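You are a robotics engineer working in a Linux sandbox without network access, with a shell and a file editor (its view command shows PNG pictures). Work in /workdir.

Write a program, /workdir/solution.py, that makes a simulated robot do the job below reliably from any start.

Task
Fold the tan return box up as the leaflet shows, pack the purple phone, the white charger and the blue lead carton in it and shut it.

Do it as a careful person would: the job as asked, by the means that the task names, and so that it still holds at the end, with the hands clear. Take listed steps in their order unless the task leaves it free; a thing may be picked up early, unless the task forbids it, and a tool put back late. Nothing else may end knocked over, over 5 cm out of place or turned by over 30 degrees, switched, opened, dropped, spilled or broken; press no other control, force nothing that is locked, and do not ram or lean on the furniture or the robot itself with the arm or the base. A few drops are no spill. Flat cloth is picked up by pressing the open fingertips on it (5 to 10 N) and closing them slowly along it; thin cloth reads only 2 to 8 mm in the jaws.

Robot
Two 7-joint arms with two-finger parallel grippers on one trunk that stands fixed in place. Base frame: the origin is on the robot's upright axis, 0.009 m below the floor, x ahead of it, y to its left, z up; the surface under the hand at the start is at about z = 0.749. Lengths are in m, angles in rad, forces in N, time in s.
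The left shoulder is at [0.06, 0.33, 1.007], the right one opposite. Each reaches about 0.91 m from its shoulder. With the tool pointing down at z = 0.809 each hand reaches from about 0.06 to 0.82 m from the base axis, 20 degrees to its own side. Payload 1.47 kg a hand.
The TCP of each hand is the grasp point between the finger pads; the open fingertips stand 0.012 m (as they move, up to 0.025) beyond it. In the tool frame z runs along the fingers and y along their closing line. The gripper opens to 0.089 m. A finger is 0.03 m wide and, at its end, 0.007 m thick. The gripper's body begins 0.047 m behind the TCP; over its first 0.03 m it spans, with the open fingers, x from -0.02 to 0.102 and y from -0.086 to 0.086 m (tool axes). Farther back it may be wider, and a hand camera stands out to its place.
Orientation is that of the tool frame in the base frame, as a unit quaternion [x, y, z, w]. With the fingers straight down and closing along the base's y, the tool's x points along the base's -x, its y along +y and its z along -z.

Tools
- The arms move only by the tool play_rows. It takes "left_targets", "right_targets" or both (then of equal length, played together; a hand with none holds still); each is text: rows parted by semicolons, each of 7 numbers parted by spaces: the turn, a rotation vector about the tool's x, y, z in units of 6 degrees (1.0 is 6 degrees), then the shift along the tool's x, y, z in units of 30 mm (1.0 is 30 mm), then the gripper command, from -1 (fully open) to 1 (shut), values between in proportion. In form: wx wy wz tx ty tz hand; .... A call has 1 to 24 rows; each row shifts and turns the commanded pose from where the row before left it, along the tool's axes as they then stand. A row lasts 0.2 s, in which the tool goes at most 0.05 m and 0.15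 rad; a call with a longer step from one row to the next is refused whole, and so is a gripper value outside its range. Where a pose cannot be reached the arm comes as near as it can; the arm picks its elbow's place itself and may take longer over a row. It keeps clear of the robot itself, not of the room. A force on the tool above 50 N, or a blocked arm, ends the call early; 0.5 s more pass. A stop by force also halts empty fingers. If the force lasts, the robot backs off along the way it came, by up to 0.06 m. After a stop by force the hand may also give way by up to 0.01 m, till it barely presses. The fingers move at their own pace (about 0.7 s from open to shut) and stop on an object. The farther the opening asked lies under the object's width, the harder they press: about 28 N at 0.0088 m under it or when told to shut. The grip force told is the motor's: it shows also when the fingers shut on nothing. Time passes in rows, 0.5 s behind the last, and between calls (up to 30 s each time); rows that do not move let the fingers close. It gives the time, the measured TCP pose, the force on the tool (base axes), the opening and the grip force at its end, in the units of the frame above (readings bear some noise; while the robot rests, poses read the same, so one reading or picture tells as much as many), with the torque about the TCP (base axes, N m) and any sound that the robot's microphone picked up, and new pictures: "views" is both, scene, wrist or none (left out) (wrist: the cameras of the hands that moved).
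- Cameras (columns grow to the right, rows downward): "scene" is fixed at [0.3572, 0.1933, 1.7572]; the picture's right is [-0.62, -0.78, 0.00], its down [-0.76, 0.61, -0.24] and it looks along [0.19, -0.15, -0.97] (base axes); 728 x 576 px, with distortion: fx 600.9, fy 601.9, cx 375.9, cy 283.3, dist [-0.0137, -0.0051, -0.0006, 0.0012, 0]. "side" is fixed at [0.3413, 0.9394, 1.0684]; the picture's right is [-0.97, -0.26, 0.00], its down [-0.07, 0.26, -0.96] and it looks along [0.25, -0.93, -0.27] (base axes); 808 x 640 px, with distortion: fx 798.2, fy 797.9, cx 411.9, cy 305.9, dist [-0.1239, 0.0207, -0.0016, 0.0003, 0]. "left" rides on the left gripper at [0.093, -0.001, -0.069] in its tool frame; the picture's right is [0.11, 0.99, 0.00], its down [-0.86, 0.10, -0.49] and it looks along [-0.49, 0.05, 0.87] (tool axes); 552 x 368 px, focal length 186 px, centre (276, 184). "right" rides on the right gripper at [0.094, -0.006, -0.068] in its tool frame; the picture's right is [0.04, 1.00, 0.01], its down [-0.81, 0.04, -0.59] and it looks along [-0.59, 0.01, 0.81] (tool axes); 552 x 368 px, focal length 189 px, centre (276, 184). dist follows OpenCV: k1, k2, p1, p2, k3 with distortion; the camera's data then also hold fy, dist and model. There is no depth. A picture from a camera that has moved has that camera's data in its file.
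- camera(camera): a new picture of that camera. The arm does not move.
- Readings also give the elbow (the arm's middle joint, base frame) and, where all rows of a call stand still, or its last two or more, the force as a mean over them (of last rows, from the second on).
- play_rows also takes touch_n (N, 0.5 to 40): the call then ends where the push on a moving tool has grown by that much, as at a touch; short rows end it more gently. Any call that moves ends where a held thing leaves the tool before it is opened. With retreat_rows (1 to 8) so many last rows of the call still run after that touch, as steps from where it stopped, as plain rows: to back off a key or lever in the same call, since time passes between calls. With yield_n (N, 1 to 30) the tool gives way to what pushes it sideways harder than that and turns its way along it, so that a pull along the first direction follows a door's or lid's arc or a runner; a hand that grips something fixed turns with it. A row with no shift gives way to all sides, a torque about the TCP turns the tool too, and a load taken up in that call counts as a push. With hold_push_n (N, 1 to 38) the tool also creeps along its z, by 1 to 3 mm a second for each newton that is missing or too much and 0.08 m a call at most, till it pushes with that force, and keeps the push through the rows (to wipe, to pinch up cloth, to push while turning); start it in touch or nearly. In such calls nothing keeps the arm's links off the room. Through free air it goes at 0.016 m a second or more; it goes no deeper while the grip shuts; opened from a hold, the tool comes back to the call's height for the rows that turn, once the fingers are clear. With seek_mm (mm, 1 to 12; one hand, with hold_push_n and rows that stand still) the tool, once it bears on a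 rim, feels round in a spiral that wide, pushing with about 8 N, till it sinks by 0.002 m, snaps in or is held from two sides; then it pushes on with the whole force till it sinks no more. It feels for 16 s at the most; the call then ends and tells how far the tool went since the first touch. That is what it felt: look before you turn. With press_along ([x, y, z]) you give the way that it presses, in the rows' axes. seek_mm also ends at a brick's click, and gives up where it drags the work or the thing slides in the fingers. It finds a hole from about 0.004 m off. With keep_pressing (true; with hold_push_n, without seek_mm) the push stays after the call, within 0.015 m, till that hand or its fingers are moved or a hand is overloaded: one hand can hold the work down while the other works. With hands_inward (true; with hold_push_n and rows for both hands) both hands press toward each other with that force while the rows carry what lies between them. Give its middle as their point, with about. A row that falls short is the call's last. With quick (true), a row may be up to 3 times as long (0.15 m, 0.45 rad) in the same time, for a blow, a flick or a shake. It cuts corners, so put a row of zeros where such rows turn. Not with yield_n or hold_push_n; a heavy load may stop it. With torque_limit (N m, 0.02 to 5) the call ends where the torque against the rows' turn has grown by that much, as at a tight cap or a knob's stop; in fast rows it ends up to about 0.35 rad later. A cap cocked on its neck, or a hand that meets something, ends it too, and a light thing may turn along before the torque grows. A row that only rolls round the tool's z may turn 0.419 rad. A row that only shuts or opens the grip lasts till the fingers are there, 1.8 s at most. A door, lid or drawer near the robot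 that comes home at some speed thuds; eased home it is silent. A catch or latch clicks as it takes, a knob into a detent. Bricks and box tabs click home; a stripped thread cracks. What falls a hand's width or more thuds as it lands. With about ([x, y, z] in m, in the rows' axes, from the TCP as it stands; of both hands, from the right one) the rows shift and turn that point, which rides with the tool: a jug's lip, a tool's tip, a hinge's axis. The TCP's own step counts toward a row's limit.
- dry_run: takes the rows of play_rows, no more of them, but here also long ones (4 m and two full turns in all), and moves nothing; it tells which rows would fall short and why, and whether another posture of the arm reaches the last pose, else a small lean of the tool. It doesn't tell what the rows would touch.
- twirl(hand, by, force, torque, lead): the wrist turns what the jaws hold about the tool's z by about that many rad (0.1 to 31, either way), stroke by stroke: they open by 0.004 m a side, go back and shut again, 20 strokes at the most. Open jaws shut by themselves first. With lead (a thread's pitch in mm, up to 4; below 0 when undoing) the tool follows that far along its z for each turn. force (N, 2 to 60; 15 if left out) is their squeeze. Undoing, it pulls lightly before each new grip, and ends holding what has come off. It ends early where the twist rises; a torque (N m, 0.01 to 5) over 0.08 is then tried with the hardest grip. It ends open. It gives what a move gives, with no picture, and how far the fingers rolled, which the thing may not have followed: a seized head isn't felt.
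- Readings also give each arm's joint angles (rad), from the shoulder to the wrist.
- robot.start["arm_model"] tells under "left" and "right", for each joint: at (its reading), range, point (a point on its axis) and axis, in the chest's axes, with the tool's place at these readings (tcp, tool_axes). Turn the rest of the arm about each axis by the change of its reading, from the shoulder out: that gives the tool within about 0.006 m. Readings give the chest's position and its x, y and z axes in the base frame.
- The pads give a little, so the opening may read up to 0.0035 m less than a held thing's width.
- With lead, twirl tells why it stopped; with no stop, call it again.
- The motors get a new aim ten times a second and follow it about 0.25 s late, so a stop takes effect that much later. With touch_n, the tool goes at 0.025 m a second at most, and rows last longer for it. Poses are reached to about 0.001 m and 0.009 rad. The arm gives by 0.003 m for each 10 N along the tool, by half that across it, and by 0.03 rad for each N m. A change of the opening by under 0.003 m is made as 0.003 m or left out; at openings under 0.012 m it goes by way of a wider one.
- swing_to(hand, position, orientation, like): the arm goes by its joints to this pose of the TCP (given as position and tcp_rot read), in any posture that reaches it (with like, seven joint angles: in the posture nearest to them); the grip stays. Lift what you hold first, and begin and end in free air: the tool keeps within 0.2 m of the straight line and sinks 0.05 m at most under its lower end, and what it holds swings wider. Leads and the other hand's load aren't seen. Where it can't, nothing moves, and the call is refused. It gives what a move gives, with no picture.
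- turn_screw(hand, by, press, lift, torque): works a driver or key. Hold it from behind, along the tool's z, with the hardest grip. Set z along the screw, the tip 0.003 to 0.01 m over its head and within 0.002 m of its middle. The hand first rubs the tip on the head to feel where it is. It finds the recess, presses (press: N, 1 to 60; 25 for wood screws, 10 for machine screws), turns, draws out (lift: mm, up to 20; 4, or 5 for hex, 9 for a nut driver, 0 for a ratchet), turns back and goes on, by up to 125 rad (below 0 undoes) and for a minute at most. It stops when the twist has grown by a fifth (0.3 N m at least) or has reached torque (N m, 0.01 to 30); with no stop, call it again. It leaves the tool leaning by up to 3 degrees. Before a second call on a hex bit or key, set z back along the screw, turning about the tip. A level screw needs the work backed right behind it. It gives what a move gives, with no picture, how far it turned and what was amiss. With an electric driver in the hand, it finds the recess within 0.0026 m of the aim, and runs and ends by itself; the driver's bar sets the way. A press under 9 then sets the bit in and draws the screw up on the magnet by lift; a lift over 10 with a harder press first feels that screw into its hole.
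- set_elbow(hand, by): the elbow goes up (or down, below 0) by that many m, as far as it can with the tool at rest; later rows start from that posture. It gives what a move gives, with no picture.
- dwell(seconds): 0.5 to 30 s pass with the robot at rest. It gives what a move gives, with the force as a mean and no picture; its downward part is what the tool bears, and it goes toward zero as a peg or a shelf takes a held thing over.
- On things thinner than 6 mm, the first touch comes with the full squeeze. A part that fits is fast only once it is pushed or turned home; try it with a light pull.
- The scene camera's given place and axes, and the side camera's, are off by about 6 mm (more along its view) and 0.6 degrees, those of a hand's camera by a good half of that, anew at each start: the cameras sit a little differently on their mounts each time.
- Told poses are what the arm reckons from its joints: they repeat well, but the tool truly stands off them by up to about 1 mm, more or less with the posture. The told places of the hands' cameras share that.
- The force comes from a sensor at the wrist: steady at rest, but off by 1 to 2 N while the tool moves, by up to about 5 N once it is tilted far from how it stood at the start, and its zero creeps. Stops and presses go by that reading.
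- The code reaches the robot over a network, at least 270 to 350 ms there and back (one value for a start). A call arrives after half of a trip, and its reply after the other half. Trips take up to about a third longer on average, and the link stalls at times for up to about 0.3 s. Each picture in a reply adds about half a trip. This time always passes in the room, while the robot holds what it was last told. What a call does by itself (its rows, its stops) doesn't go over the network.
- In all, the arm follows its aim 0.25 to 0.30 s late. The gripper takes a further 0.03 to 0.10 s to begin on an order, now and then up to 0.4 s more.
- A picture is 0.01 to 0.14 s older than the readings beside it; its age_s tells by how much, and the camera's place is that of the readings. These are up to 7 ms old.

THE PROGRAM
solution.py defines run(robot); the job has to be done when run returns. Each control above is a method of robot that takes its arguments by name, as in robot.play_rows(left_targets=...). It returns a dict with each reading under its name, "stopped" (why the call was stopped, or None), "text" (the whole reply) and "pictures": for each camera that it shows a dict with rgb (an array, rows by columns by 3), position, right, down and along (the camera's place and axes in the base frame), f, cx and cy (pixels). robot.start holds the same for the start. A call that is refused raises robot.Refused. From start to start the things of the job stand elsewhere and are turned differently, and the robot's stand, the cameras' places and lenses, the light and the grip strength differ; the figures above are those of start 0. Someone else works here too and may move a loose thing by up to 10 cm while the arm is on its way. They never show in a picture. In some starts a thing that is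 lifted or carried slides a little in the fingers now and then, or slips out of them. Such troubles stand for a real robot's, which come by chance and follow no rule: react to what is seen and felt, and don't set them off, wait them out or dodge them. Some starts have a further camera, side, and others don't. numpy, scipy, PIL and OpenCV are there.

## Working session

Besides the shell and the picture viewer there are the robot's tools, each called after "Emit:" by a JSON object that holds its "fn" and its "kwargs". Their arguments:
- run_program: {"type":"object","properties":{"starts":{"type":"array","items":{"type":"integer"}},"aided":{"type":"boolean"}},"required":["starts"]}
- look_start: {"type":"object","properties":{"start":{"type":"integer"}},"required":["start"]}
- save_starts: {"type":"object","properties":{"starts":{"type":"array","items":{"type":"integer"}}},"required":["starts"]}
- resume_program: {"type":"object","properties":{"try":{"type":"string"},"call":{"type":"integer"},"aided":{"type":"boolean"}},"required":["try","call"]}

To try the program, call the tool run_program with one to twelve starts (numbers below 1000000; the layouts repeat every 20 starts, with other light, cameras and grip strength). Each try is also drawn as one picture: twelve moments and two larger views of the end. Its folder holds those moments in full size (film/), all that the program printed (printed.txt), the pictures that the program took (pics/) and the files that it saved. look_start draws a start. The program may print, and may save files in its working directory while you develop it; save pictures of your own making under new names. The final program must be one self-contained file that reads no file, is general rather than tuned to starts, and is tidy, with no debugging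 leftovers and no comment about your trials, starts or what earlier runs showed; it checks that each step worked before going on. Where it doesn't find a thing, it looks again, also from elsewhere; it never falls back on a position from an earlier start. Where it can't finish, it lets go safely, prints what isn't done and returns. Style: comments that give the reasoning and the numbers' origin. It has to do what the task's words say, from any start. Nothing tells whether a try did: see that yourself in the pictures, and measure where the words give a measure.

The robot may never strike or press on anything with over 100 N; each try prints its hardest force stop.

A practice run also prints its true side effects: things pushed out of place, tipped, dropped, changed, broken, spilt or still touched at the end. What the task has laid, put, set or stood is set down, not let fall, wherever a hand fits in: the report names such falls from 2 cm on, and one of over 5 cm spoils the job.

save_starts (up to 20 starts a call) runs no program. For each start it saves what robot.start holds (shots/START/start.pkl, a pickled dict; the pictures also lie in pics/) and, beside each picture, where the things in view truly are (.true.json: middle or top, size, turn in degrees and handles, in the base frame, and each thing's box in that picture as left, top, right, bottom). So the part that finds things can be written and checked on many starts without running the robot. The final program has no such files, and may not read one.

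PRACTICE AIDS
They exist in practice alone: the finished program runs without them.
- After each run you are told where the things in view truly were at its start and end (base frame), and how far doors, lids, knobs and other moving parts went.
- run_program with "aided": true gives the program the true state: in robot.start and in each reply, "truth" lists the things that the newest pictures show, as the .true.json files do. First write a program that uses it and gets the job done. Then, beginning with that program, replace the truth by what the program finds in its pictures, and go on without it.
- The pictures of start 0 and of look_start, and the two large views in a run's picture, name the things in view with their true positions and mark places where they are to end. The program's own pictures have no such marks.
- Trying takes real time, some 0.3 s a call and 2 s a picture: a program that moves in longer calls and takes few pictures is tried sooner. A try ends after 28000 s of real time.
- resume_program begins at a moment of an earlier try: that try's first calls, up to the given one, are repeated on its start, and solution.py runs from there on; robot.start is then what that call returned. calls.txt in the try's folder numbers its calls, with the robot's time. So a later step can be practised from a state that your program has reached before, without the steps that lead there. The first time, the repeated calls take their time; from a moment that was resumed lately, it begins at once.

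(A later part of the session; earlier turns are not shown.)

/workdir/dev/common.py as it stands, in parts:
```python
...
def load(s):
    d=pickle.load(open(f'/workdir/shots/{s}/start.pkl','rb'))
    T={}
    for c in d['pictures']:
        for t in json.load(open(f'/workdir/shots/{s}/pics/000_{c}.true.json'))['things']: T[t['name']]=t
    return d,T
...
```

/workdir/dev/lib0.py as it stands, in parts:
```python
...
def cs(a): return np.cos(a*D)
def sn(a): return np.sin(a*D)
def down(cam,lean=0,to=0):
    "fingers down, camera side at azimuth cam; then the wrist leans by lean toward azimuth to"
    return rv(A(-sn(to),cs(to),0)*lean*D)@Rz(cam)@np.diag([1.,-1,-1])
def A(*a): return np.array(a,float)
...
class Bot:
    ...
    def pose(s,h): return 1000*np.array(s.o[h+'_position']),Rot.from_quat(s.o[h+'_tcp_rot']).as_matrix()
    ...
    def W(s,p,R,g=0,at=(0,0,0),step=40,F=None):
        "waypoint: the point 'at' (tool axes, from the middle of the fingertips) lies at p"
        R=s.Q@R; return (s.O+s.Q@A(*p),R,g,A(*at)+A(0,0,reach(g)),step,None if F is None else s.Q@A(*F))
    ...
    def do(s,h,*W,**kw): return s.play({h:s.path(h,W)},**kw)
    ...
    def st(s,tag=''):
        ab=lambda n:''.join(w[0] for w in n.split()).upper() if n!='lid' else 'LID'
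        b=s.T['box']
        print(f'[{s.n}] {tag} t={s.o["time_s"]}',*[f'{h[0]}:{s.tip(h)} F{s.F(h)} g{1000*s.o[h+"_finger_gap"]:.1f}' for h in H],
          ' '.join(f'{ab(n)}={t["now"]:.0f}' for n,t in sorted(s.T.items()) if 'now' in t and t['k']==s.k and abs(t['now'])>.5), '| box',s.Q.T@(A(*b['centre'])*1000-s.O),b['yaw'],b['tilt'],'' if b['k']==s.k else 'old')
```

```bash
cd /workdir && ls && cat dev/lib0.py && cat dev/prim.py && cat dev/e2.py && cat p v
```

```text
dev
p
pics
runs
shots
solution.py
start0
v
import numpy as np, cv2, time, pickle, re
from scipy.spatial.transform import Rotation as Rot
np.set_printoptions(precision=1,suppress=True,linewidth=200)
D=np.pi/180
def rv(v): return Rot.from_rotvec(v).as_matrix()
def lg(R): return Rot.from_matrix(R).as_rotvec()
def Rz(a): return rv([0,0,a*D])
def Rx(a): return rv([a*D,0,0])
def Ry(a): return rv([0,a*D,0])
def cs(a): return np.cos(a*D)
def sn(a): return np.sin(a*D)
def down(cam,lean=0,to=0):
    "fingers down, camera side at azimuth cam; then the wrist leans by lean toward azimuth to"
    return rv(A(-sn(to),cs(to),0)*lean*D)@Rz(cam)@np.diag([1.,-1,-1])
def A(*a): return np.array(a,float)
def reach(g): return np.sqrt(55**2-(g/2-9.2)**2)-29.4
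MODEL={'left': {'at': [2.17154, -0.76149, -1.60972, 1.6448, -0.7648, 1.48911, -2.51694], 'range': [[-3.05433, 3.05433], [-2.02458, 2.05949], [-3.05433, 3.05433], [-0.05236, 3.15905], [-3.05433, 3.05433], [-1.65806, 3.10669], [-3.05433, 3.05433]], 'point': [[0.06, 0.33, 0.0], [0.06, 0.33, 0.0], [0.1743, 0.4968, 0.2121], [0.2184, 0.4684, 0.2106], [0.5305, 0.3099, 0.2389], [0.5305, 0.3099, 0.2389], [0.5923, 0.2655, 0.142]], 'axis': [[0.0, 0.0, -1.0], [0.8249, -0.5652, 0.0], [-0.39, -0.5693, -0.7238], [0.3766, 0.6186, -0.6895], [-0.8092, 0.5821, 0.0803], [0.584, 0.8117, 0.0008], [-0.0016, 0.0001, 1.0]], 'slides': [False, False, False, False, False, False, False], 'tcp': [0.5926, 0.2655, -0.0078], 'tool_axes': [[-1.0, -0.0009, -0.0016], [-0.0009, 1.0, -0.0001], [0.0016, -0.0001, -1.0]]}, 'right': {'at': [0.97232, -0.17558, -0.46164, 2.06699, -0.08255, 1.2329, -2.5974], 'range': [[-3.05433, 3.05433], [-2.02458, 2.05949], [-3.05433, 3.05433], [-0.05236, 3.15905], [-3.05433, 3.05433], [-1.65806, 3.10669], [-3.05433, 3.05433]], 'point': [[0.06, -0.33, 0.0], [0.06, -0.33, 0.0], [0.0312, -0.3723, 0.2885], [0.0766, -0.3472, 0.2967], [0.3782, -0.1721, 0.2562], [0.3782, -0.1721, 0.2562], [0.4433, -0.1327, 0.1592]], 'axis': [[0.0, 0.0, 1.0], [-0.8262, 0.5633, 0.0], [-0.0984, -0.1443, 0.9846], [-0.4928, 0.8667, 0.0778], [0.8072, 0.4887, -0.3312], [-0.5179, 0.8554, -0.0001], [0.0003, 0.0001, -1.0]], 'slides': [False, False, False, False, False, False, False], 'tcp': [0.4433, -0.1327, 0.0094], 'tool_axes': [[-1.0, -0.0002, -0.0003], [-0.0002, 1.0, 0.0001], [0.0003, 0.0001, -1.0]]}}
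def fk(m,q):
    R=np.eye(3);t=np.zeros(3);ax=[];pt=[]
    for a,p,d in zip(m['axis'],m['point'],np.array(q)-m['at']):
        a=R@a;p=R@p+t;ax.append(a);pt.append(p); S=rv(a*d); R=S@R; t=S@(t-p)+p
    x=R@m['tcp']+t; ax=np.array(ax)
    return x,np.vstack([np.cross(ax,x-np.array(pt)).T,ax.T])
def split(h,R):
    z=-R[:,2]; ax=np.cross([0,0,1],z); n=np.linalg.norm(ax); t=ax/n*np.arctan2(n,z[2]) if n>1e-9 else ax*0
    x=rv(-t)@R[:,0]; c=np.arctan2(x[1],x[0])/D; lo=150 if h=='left' else -150
    return (c-lo)%360+lo,t

H=('left','right')
class Bot:
    "all in mm; waypoints in the box frame (z=0 table)"
    def __init__(s,robot):
        s.r=robot; s.T={}; s.log=[]; s.o=robot.start; s.take(robot.start)
        if 'left_position' not in s.o: s.take(robot.dwell(seconds=.5))
        s.g={h:1000*s.o[h+'_finger_gap'] if s.o[h+'_gripper_force']<5 else 0 for h in H}
        s.cmd={h:s.pose(h) for h in H}; s.n=0; s.O=A(0,0,0); s.Q=np.eye(3)
    def frame(s,x,y,z,yaw): s.O=A(x,y,z); s.Q=Rz(yaw)
    def tframe(s,z=None):
        b=s.T['box']; c=A(*b['centre'])*1000; y=b['yaw']; num=0;den=0
        for n,q in (('back wall',(0,74.1)),('front wall',(0,-74.1)),('left side',(-94,0)),('right side',(94,0))):
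            if n in s.T and s.T[n]['k']==b['k']:
                d=Rz(y).T@(A(*s.T[n]['pivot'])*1000-c); num+=q[0]*d[1]-q[1]*d[0]; den+=q[0]*d[0]+q[1]*d[1]
        if den: y+=np.clip(np.arctan2(num,den)/D,-.5,.5)
        s.frame(c[0],c[1],s.O[2] if z is None else z,y); print('frame',s.O,round(y,2))
    def take(s,o):
        if 'left_position' in o: s.o=o
        s.k=getattr(s,'k',0)+1
        for t in o.get('truth',[]) or []:
            s.T[t['name'].replace('tan return box ','').replace('tan return ','')]=dict(t,k=s.k)
        return o
    def pose(s,h): return 1000*np.array(s.o[h+'_position']),Rot.from_quat(s.o[h+'_tcp_rot']).as_matrix()
    def F(s,h): return s.Q.T@np.array(s.o[h+'_wrist_force'])
    def W(s,p,R,g=0,at=(0,0,0),step=40,F=None):
        "waypoint: the point 'at' (tool axes, from the middle of the fingertips) lies at p"
        R=s.Q@R; return (s.O+s.Q@A(*p),R,g,A(*at)+A(0,0,reach(g)),step,None if F is None else s.Q@A(*F))
    def tip(s,h,at=(0,0,0),cmd=False):
        p,R=s.cmd[h] if cmd else s.pose(h); return s.Q.T@(p+R@(A(*at)+A(0,0,reach(s.g[h] if cmd else 1000*s.o[h+'_finger_gap'])))-s.O)
    def rel(s,h,d,g=None,step=40):
        p,R=s.cmd[h]; return (p+s.Q@A(*d),R,s.g[h] if g is None else g,A(0,0,0),step,None)
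    def play(s,paths,**kw):
        n=max(map(len,paths.values()))
        for i in range(0,n,24):
            a={}; seg={}
            for h,P in paths.items():
                P=P+[P[-1]]*(n-len(P)); p,R=s.cmd[h]; rows=[]; seg[h]=[(p,R)]
                for q,Q,g in P[i:i+24]:
                    rows.append(' '.join('%.5f'%x for x in [*lg(R.T@Q)/(6*D),*R.T@(q-p)/30,np.clip(1-2*g/88.8,-1,1)])); p,R=q,Q; s.g[h]=g; seg[h].append((p,R))
                a[h+'_targets']=';'.join(rows); s.cmd[h]=(p,R)
            s.take(s.r.play_rows(**a,**kw)); s.n+=1
            extra=[l for l in s.o['text'].split('\n') if not re.match(r'(time_s|left_|right_|chest|(left|right) joints allow)',l) and l!=s.o['stopped']]
            if extra: print('   note:',extra)
            if s.o['stopped']:
                print('   stopped:',s.o['stopped'][:32] if 'as much as was asked' in s.o['stopped'] else s.o['stopped'])
                for h in paths:
                    m=s.pose(h)[0]; best=None
                    for (p,R),(q,Q) in zip(seg[h],seg[h][1:]):
                        t=np.clip((m-p)@(q-p)/max((q-p)@(q-p),1e-9),0,1); c=(p+t*(q-p),R@rv(t*lg(R.T@Q)))
                        e=np.linalg.norm(c[0]-m)+100*np.linalg.norm(lg(c[1].T@s.pose(h)[1]))
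                        if best is None or e<best[0]: best=(e,c)
                    s.cmd[h]=best[1] if "row's line" in s.o['stopped'] else s.pose(h)
                break
        s.log.append(({k:v for k,v in s.o.items() if k not in('pictures',)},dict(s.cmd),list(paths),kw)); pickle.dump(s.log,open('log.pkl','wb'))
        for h in paths:
            e=s.pose(h)[0]-s.cmd[h][0]
            if np.linalg.norm(e)>2.5 and np.linalg.norm(s.F(h))<2.5: print('   off',h,e)
        return s.o
    def give(s,h,R,at,F):
        x,J=fk(MODEL[h],s.o[h+'_joint angles']); w=np.r_[F,np.cross(R@at/1000,F)]; z=R[:,2]
        Jt=np.vstack([np.cross(np.eye(3),x+[0,0,1.0]).T,np.eye(3)])
        d=J@(J.T@w/A(1540,1210,915,645,430,720,230))+Jt@(Jt.T@w/A(10700,10700,4870))+np.r_[z*(z@F)/3990+(F-z*(z@F))/11090,w[3:]/31.3]
        return d[:3]*1000,d[3:]
    def path(s,h,W,turn=.13):
        p,R=s.cmd[h]; out=[]
        for q,Q,g,at,step,F in W:
            if F is not None:
                d,r=s.give(h,Q,at,F); q=q-Q@at+d; Q=rv(r)@Q; q=q+Q@at
            (c0,t0),(c1,t1)=split(h,R),split(h,Q); ang=np.hypot((c1-c0)*D,np.linalg.norm(t1-t0))
            a=p+R@at; n=max(1,int(np.ceil(max(np.linalg.norm(q-a)/step,(np.linalg.norm(q-a)+ang*np.linalg.norm(at))/48,ang/turn)-1e-6)))
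            while 1:
                o=[(p,R,g)]
                for k in np.arange(1,n+1)/n:
                    Rk=rv(t0+(t1-t0)*k)@down(c0+(c1-c0)*k); o.append((a+(q-a)*k-Rk@at,Rk,g))
                if max(np.linalg.norm(lg(x[1].T@y[1])) for x,y in zip(o,o[1:]))<.148: break
                n+=1
            out+=o[1:]; p,R=out[-1][:2]
        return out
    def go(s,left=None,right=None,**kw):
        return s.play({h:s.path(h,W) for h,W in(('left',left),('right',right)) if W},**kw)
    def do(s,h,*W,**kw): return s.play({h:s.path(h,W)},**kw)
    def cam(s,*cs):
        for c in cs: s.take(s.r.camera(camera=c)); s.n+=1; s.k-=1
        s.k+=1
    def st(s,tag=''):
        ab=lambda n:''.join(w[0] for w in n.split()).upper() if n!='lid' else 'LID'
        b=s.T['box']
        print(f'[{s.n}] {tag} t={s.o["time_s"]}',*[f'{h[0]}:{s.tip(h)} F{s.F(h)} g{1000*s.o[h+"_finger_gap"]:.1f}' for h in H],
          ' '.join(f'{ab(n)}={t["now"]:.0f}' for n,t in sorted(s.T.items()) if 'now' in t and t['k']==s.k and abs(t['now'])>.5), '| box',s.Q.T@(A(*b['centre'])*1000-s.O),b['yaw'],b['tilt'],'' if b['k']==s.k else 'old')
Z=A(0,0,1)
def hold(b,h,u,v,cam,lean,to,g=80,F=30,z=2.8,high=70):
    R=down(cam,lean,to); at=A(13*np.sign(np.round(-R[2,0],3)),0,0)
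    b.do(h,b.W((u,v,high),R,g,at),b.W((u,v,8),R,g,at),b.W((u,v,z),R,g,at,4),b.W((u,v,z),R,g,at,4,F=(0,0,-F)))
def unhold(b,h,high=70):
    p,R=b.pose(h); b.do(h,(p,R,b.g[h],A(0,0,0),6,None),(p+6*Z,R,b.g[h],A(0,0,0),6,None),(p+high*Z,R,b.g[h],A(0,0,0),40,None))
class Fold:
    def __init__(s,b,h,hinge,out,L,cam,T=4.5,N=11,g=70,lean=3.5):
        s.__dict__.update(locals()); s.e=A(cs(out),sn(out),0); s.hinge=A(*hinge,1.4)
        s.R=down(cam,lean,out); s.at=A(0,g/2*np.sign(s.R[:,1]@s.e),0)
    def P(s,a,step=6,T=None,r=None):
        rad=s.e*cs(a)+Z*sn(a); tan=-s.e*sn(a)+Z*cs(a)
        r=s.L-np.interp(a,[40,80],[0,7]) if r is None else r; N=np.interp(a,[20,55],[s.N,0]); T=np.interp(a,[0,20],[0,s.T]) if T is None else T
        return s.b.W(s.hinge+r*rad-1.4*tan,s.R,s.g,s.at,step,F=-N*rad+T*tan)
    def approach(s,high=70):
        b=s.b; p=s.hinge*A(1,1,0)+s.e*(s.L+5); W=lambda p,st,F=None:b.W(p,s.R,s.g,s.at,st,F)
        b.do(s.h,W(p+high*Z,40),W(p+6*Z,40),W(p,3,-2.5*Z),W(p-5*s.e,2,-2.5*Z-s.e*2),W(p-5*s.e,2,-2.5*Z-s.e*(s.N+1)))
def run(robot):
    b=Bot(robot); b.cam('side'); b.tframe(749); W=b.W
    hold(b,'right',0,-50,-90,30,-90); b.st('hold')
    f=Fold(b,'left',(-94,35),180,38,90); f.approach(); b.st('edge')
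    b.do('left',*[f.P(a,3) for a in range(0,31,5)]); b.st('30')
    b.do('left',*[f.P(a) for a in range(40,91,10)]); b.st('90')
    b.do('left',*[f.P(a) for a in range(95,136,10)]); b.st('135'); b.cam('side')
    def rel():
        b.do('left',*[f.P(a,T=0) for a in range(130,59,-10)]); b.st('   free')
        b.do('left',*[f.P(a) for a in range(75,136,10)])
    rel()
    b.take(robot.dwell(seconds=30)); b.st('dwell'); rel()
    for T in (10,20):
        b.do('left',f.P(137,3,T=T)); b.st(f'T{T}'); rel()
    b.do('left',*[f.P(a,T=0) for a in range(130,59,-10)]); b.st('   free')
#!/bin/bash
cd /workdir; d=$(ls -d runs/*/ | tail -${1:-1} | head -1); echo $d; cut -c1-220 ${d}printed.txt | grep -v '^ *$'
#!/usr/bin/env python3
"v run pattern [cols] [scale] [x0 y0 x1 y1]"
import sys,glob,cv2,numpy as np,re
a=sys.argv
d=sorted(glob.glob('/workdir/runs/*/'))[-1] if a[1]=='-' else glob.glob(f'/workdir/runs/{int(a[1]):03d}_*/')[0]
f=[x for x in sorted(glob.glob(d+'pics/*.png')+glob.glob(d+'*.png')+glob.glob(d+'film/*.png')) if re.search(a[2],x[len(d):]) and '/000_' not in x]
cols=int(a[3]) if len(a)>3 else 3; sc=float(a[4]) if len(a)>4 else 1
ims=[]
for x in f:
    im=cv2.imread(x)
    if len(a)>5 and ('side' in x or 'scene' in x or 'film' in x): x0,y0,x1,y1=map(int,a[5:9]); im=im[y0:y1,x0:x1]
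    im=(255*(im/255.)**.75).astype(np.uint8)
    im=cv2.resize(im,None,fx=sc,fy=sc,interpolation=cv2.INTER_CUBIC if sc>1 else cv2.INTER_AREA); cv2.putText(im,x.split('/')[-1][:-4],(3,14),0,.5,(0,255,0),1); ims.append(im)
h=max(i.shape[0] for i in ims); w=max(i.shape[1] for i in ims); cols=min(cols,len(ims))
o=np.zeros((h*-(-len(ims)//cols),w*cols,3),np.uint8)
for k,i in enumerate(ims): o[k//cols*h:k//cols*h+i.shape[0],k%cols*w:k%cols*w+i.shape[1]]=i
cv2.imwrite('/workdir/dev/a.png',o); print(len(f),o.shape)
```

View /workdir/start0/pics/000_scene.png

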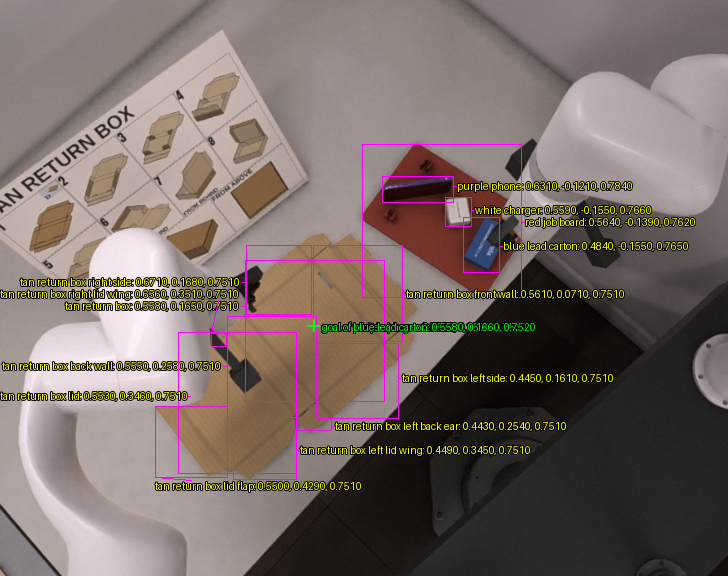

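View /workdir/dev/blank.png

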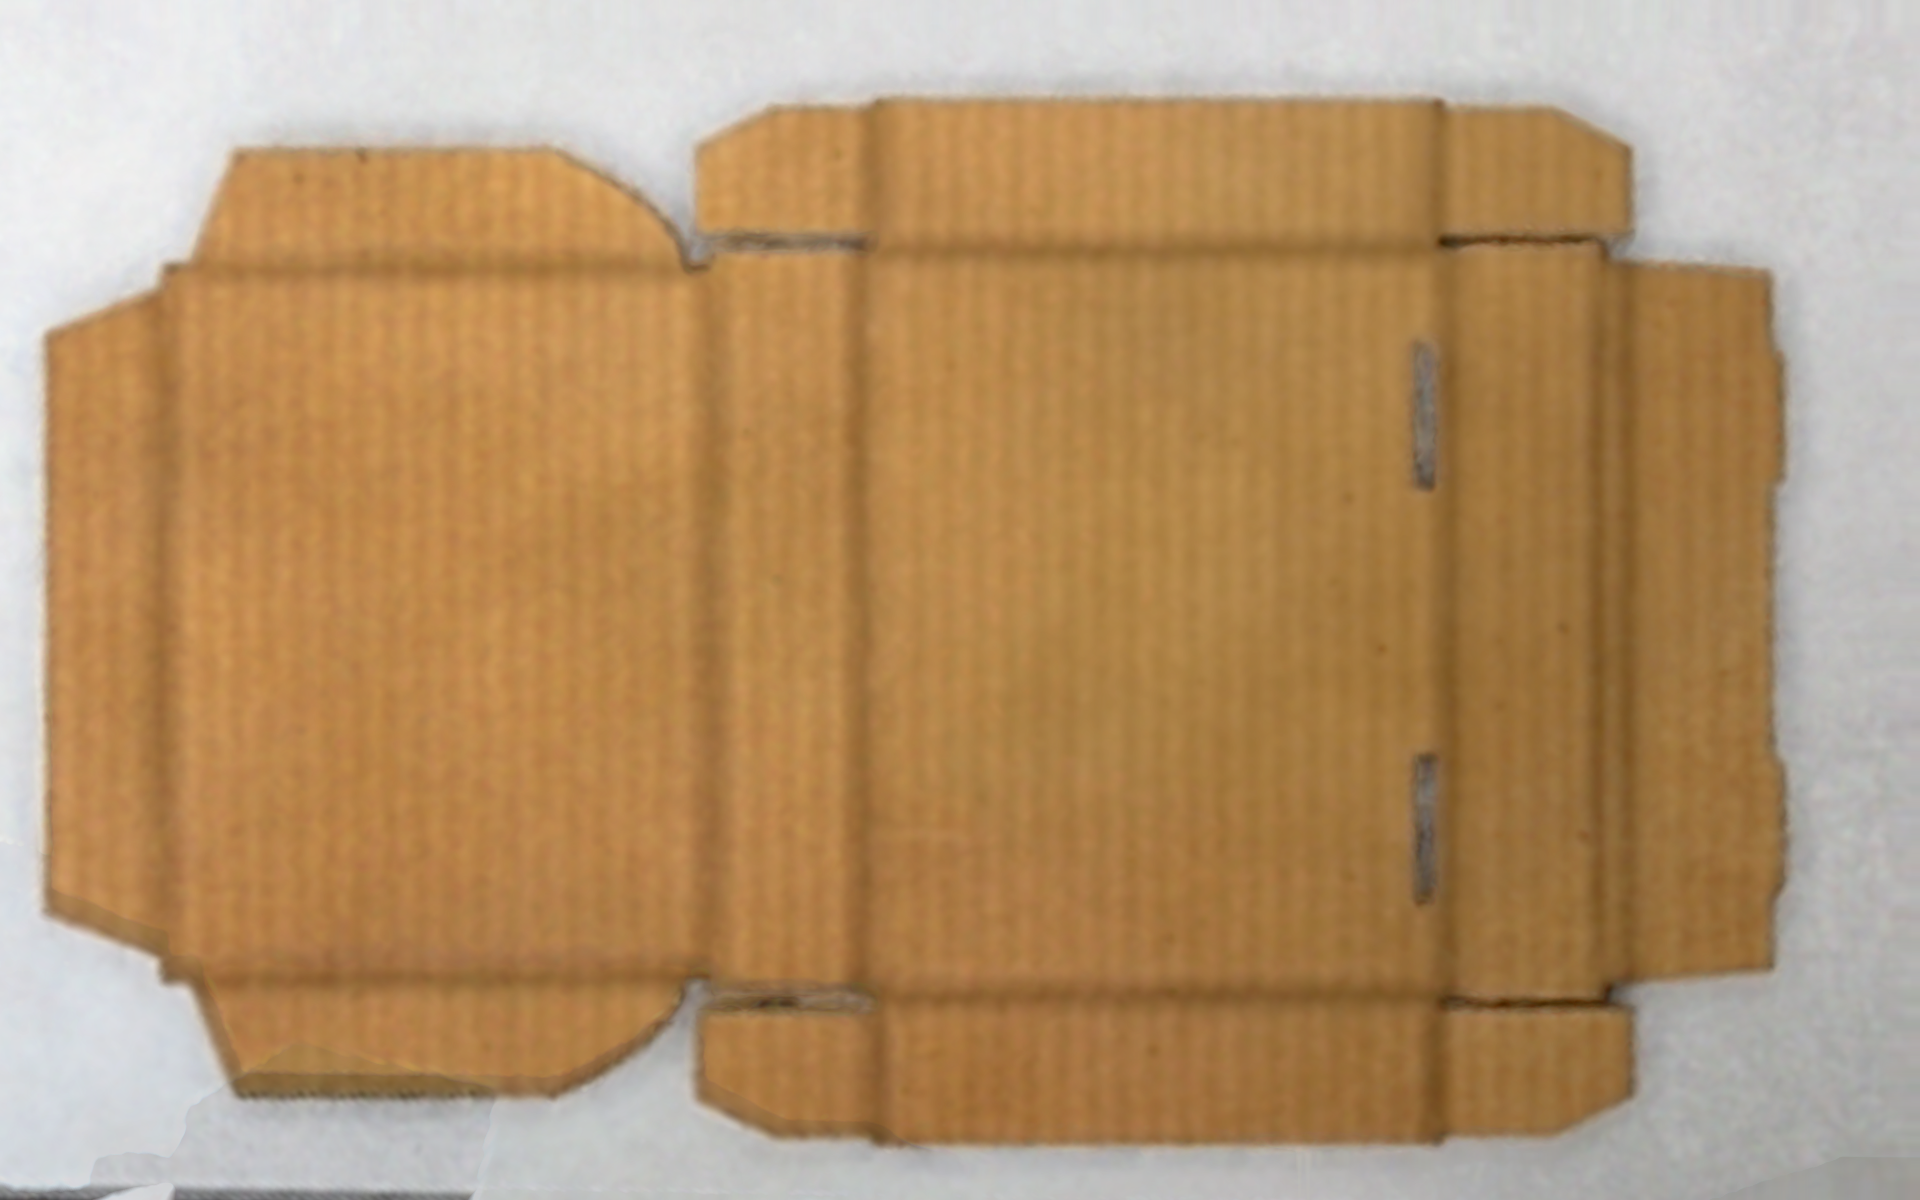

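```bash
cd /workdir && ls dev runs && ./p && cat dev/common.py && python3 -c "
import json
d=json.load(open('shots/0/pics/000_scene.true.json'))
print(json.dumps(d)[:6000])"
```

```text
dev:
a.png
b.png
blank.png
common.py
comp.py
e1.py
e2.py
e3.py
geo.py
lib0.py
m.py
prim.py
rect.py
top.py
z.py

runs:
002_start0
003_start0
004_start0
005_start0
006_start0
007_start0
008_start1
009_start0
runs/009_start0/
frame [558. 165. 749.] 1.55
[2] hold t=14.0 l:[ -0.2 199.8 201. ] F[ 0.3 -0.  -0.2] g0.0 r:[  1.5 -39.1   9.5] F[-1.  -1.8 23.2] g84.2  | box [0. 0. 2.] 2.0 0 
[3] edge t=18.5 l:[-95.5  34.3   2.5] F[-6.   0.8  4.4] g71.6 r:[  1.5 -39.    9.5] F[-0.4 -1.4 22.8] g84.2  | box [0. 0. 2.] 2.0 0 
[4] 30 t=21.5 l:[-85.8  35.2  23.3] F[ 0.4 -0.  -0.6] g70.0 r:[  2.5 -38.5   9.5] F[ 0.4 -0.4 22.3] g84.2  | box [ 1. -0.  2.] 1.0 0 
[5] 90 t=24.0 l:[-57.2  35.2  35.4] F[ 0.1 -0.1 -0.2] g70.0 r:[  2.5 -38.5   9.5] F[ 0.1 -0.6 22.6] g84.2  | box [ 1. -0.  2.] 1.0 0 
[6] 135 t=25.8 l:[-36.3  35.8  25.6] F[ 0.1  0.1 -0.1] g70.0 r:[  2.5 -38.5   9.4] F[ 0.3 -0.7 22.3] g84.2  | box [ 1. -0.  2.] 1.0 0 
[8]    free t=29.0 l:[-77.8  35.2  32.4] F[ 0.3  0.1 -0.5] g70.0 r:[  2.5 -38.4   9.5] F[ 0.2 -0.7 22.7] g84.2  | box [ 1. -0.  2.] 1.0 0 
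[9] dwell t=62.5 l:[-37.3  35.8  25.3] F[ 0.1  0.1 -0.4] g70.0 r:[  2.4 -38.3   9.5] F[ 0.1 -0.1 22.3] g84.2  | box [ 1. -0.  2.] 1.0 0 
[10]    free t=65.2 l:[-77.2  35.4  32.6] F[0.2 0.2 0.1] g70.0 r:[  2.4 -38.3   9.5] F[ 0.2 -0.1 22.3] g84.2  | box [ 1. -0.  2.] 1.0 0 
[12] T10 t=69.3 l:[-34.4  36.9  22.8] F[ 0.5  0.3 -0.3] g70.0 r:[  2.3 -38.3   9.4] F[-0.3 -0.3 22.7] g84.2  | box [ 1. -0.  2.] 1.0 0 
[13]    free t=72.2 l:[-77.4  35.5  32.6] F[ 0.4  0.2 -0.4] g70.0 r:[  2.3 -38.2   9.5] F[ 0.1 -0.2 22.4] g84.2  | box [ 1. -0.  2.] 1.0 0 
[15] T20 t=76.4 l:[-31.5  37.9  21.2] F[ 0.3  0.1 -0.4] g70.0 r:[  2.3 -38.2   9.5] F[ 0.1 -0.1 22.4] g84.2  | box [ 1. -0.  2.] 1.0 0 
[16]    free t=79.2 l:[-78.   36.2  32.2] F[ 0.4 -0.  -0.2] g70.0 r:[  2.3 -38.2   9.5] F[-0.  -0.4 22.5] g84.2  | box [ 1. -0.  2.] 1.0 0 
[18]    free t=84.7 l:[-77.6  35.8  32.2] F[ 0.5  0.2 -0.3] g70.0 r:[  2.2 -38.2   9.4] F[-0.1 -0.3 22.5] g84.2  | box [ 1. -0.  2.] 1.0 0 
import pickle,cv2,numpy as np,json
def load(s):
    d=pickle.load(open(f'/workdir/shots/{s}/start.pkl','rb'))
    T={}
    for c in d['pictures']:
        for t in json.load(open(f'/workdir/shots/{s}/pics/000_{c}.true.json'))['things']: T[t['name']]=t
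    return d,T
def boxpose(T):
    b=T['tan return box']; c=np.array(b['centre']); y=np.radians(b['yaw'])
    P=[np.array(T[n][k])[:2] for n in T for k in ('centre','pivot') if k in T[n] and n.startswith('tan') and 'left' not in n and 'right' not in n]
    P=np.array(P); u,sv,vt=np.linalg.svd(P-P.mean(0)); v=vt[0]
    if v@[-np.sin(y),np.cos(y)]<0: v=-v
    y=np.arctan2(-v[0],v[1])
    return c,y
def Rz(y): return np.array([[np.cos(y),-np.sin(y),0],[np.sin(y),np.cos(y),0],[0,0,1]])
def project(p,P):
    d=np.asarray(P)-p['position']
    z=d@p['along']; x=d@p['right']/z; y=d@p['down']/z
    if 'dist' in p:
        k1,k2,p1,p2,k3=p['dist']; r=x*x+y*y; g=1+k1*r+k2*r*r+k3*r**3
        x,y=x*g+2*p1*x*y+p2*(r+2*x*x),y*g+p1*(r+2*y*y)+2*p2*x*y
    return np.stack([p['cx']+p['f']*x,p['cy']+p.get('fy',p['f'])*y],-1)
{"time_s": 0.0, "things": [{"name": "tan return box", "centre": [0.558, 0.165, 0.751], "size": [0.188, 0.148, 0.003], "yaw": 2.0, "tilt": 0, "foot_top_z": [0.749, 0.752], "box": [245, 260, 384, 401]}, {"name": "purple phone", "centre": [0.631, -0.121, 0.784], "size": [0.057, 0.122, 0.008], "yaw": 4.0, "tilt": 90, "foot_top_z": [0.755, 0.812], "box": [382, 176, 453, 202]}, {"name": "tan return box inside", "top": [0.558, 0.166, 0.752], "size": [0.161, 0.111], "yaw": 2.0}, {"name": "white charger", "centre": [0.559, -0.155, 0.766], "size": [0.046, 0.037, 0.022], "yaw": 148.0, "tilt": 0, "foot_top_z": [0.755, 0.777], "box": [445, 197, 471, 226]}, {"name": "blue lead carton", "centre": [0.484, -0.155, 0.765], "size": [0.082, 0.046, 0.019], "yaw": 112.0, "tilt": 0, "foot_top_z": [0.755, 0.774], "box": [463, 217, 499, 272]}, {"name": "tan return box back wall", "centre": [0.555, 0.258, 0.751], "moves": "turns", "axis": [1.0, 0.03, 0.0], "pivot": [0.556, 0.239, 0.751], "now":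 -0.0, "shut_open": [90.0, 0.0], "box": [227, 316, 316, 417]}, {"name": "tan return box right back ear", "centre": [0.668, 0.26, 0.751], "handles": [[0.664, 0.276, 0.751]], "moves": "turns", "axis": [1.0, 0.03, 0.0], "pivot": [0.67, 0.238, 0.751], "now": 0.0, "shut_open": [90.0, 0.0]}, {"name": "tan return box lid", "centre": [0.553, 0.346, 0.751], "moves": "turns", "axis": [1.0, 0.03, 0.0], "pivot": [0.555, 0.277, 0.751], "now": 0.0, "shut_open": [90.0, 0.0], "box": [178, 332, 296, 473]}, {"name": "tan return box right lid wing", "centre": [0.656, 0.351, 0.751], "handles": [[0.664, 0.359, 0.751]], "moves": "turns", "axis": [0.03, -1.0, 0.0], "pivot": [0.642, 0.348, 0.751], "now": 0.0, "shut_open": [90.0, 0.0], "box": [211, 333, 226, 346]}, {"name": "tan return box right side", "centre": [0.671, 0.168, 0.751], "moves": "turns", "axis": [0.03, -1.0, 0.0], "pivot": [0.652, 0.167, 0.751], "now": 0.0, "shut_open": [90.0, 0.0], "box": [246, 245, 311, 314]}, {"name": "tan return box left back ear", "centre": [0.443, 0.254, 0.751], "handles": [[0.45, 0.27, 0.751]], "moves": "turns", "axis": [1.0, 0.03, 0.0], "pivot": [0.442, 0.232, 0.751], "now": 0.0, "shut_open": [90.0, 0.0], "box": [297, 401, 331, 430]}, {"name": "red job board", "centre": [0.564, -0.139, 0.762], "size": [0.177, 0.256, 0.026], "yaw": -74.0, "tilt": 0, "foot_top_z": [0.749, 0.775], "box": [362, 144, 521, 297]}, {"name": "tan return box left lid wing", "centre": [0.449, 0.345, 0.751], "handles": [[0.441, 0.353, 0.751]], "moves": "turns", "axis": [-0.03, 1.0, 0.0], "pivot": [0.463, 0.343, 0.751], "now": 0.0, "shut_open": [90.0, 0.0], "box": [233, 417, 296, 479]}, {"name": "tan return box lid flap", "centre": [0.55, 0.429, 0.751], "handles": [[0.55, 0.437, 0.751]], "moves": "turns", "axis": [1.0, 0.03, 0.0], "pivot":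 [0.551, 0.415, 0.751], "now": 0.0, "shut_open": [90.0, 0.0], "box": [155, 406, 227, 477]}, {"name": "tan return box left side", "centre": [0.445, 0.161, 0.751], "moves": "turns", "axis": [-0.03, 1.0, 0.0], "pivot": [0.464, 0.162, 0.751], "now": 0.0, "shut_open": [90.0, 0.0], "box": [317, 343, 398, 418]}, {"name": "tan return box front wall", "centre": [0.561, 0.071, 0.751], "moves": "turns", "axis": [-1.0, -0.03, 0.0], "pivot": [0.56, 0.09, 0.751], "now": -0.0, "shut_open": [90.0, 0.0], "box": [313, 245, 402, 341]}]}
```

```bash
cd /workdir && cat > dev/prim.py <<'E'
Z=A(0,0,1)
def hold(b,h,u,v,cam,lean,to,g=80,F=30,z=2.8,high=70):
    R=down(cam,lean,to); at=A(13*np.sign(np.round(-R[2,0],3)),0,0)
    b.do(h,b.W((u,v,high),R,g,at),b.W((u,v,8),R,g,at),b.W((u,v,z),R,g,at,4),b.W((u,v,z),R,g,at,4,F=(0,0,-F)))
def unhold(b,h,high=70):
    p,R=b.pose(h); b.do(h,(p,R,b.g[h],A(0,0,0),6,None),(p+6*Z,R,b.g[h],A(0,0,0),6,None),(p+high*Z,R,b.g[h],A(0,0,0),40,None))
class Fold:
    def __init__(s,b,h,hinge,out,L,cam,T=4.5,N=12,g=70,lean=3.5):
        s.__dict__.update(locals()); s.e=A(cs(out),sn(out),0); s.hinge=A(*hinge,1.4)
        s.R=down(cam,lean,out); s.at=A(0,g/2*np.sign(s.R[:,1]@s.e),0); s.more=0
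    def P(s,a,step=6,T=None,r=None):
        rad=s.e*cs(a)+Z*sn(a); tan=-s.e*sn(a)+Z*cs(a)
        r=s.L-np.interp(a,[40,80],[0,7]) if r is None else r; N=np.interp(a,[20,55],[s.N,0]); T=np.interp(a,[0,20],[0,s.T]) if T is None else T
        return s.b.W(s.hinge+r*rad-1.4*tan-s.e*s.more*N/s.N,s.R,s.g,s.at,step,F=-N*rad+T*tan)
    def approach(s,high=70):
        b=s.b; p=s.hinge*A(1,1,0)+s.e*(s.L+5); W=lambda p,st,F=None:b.W(p,s.R,s.g,s.at,st,F)
        b.do(s.h,W(p+high*Z,40),W(p+6*Z,40),W(p,3,-2.5*Z),W(p-5*s.e,2,-2.5*Z-s.e*2),W(p-5*s.e,2,-2.5*Z-s.e*(s.N+1)))
        for i in range(3):
            F=b.F(s.h); N=F@s.e; b.st('  edge')
            if N>s.N-1: break
            s.more+=min(3,(s.N+1-N)/2.5); b.do(s.h,W(p-(5+s.more)*s.e,2,-1*Z-s.e*(s.N+1)))
E
cat dev/lib0.py dev/prim.py dev/e2.py > solution.py
```

```text
(no output)
```

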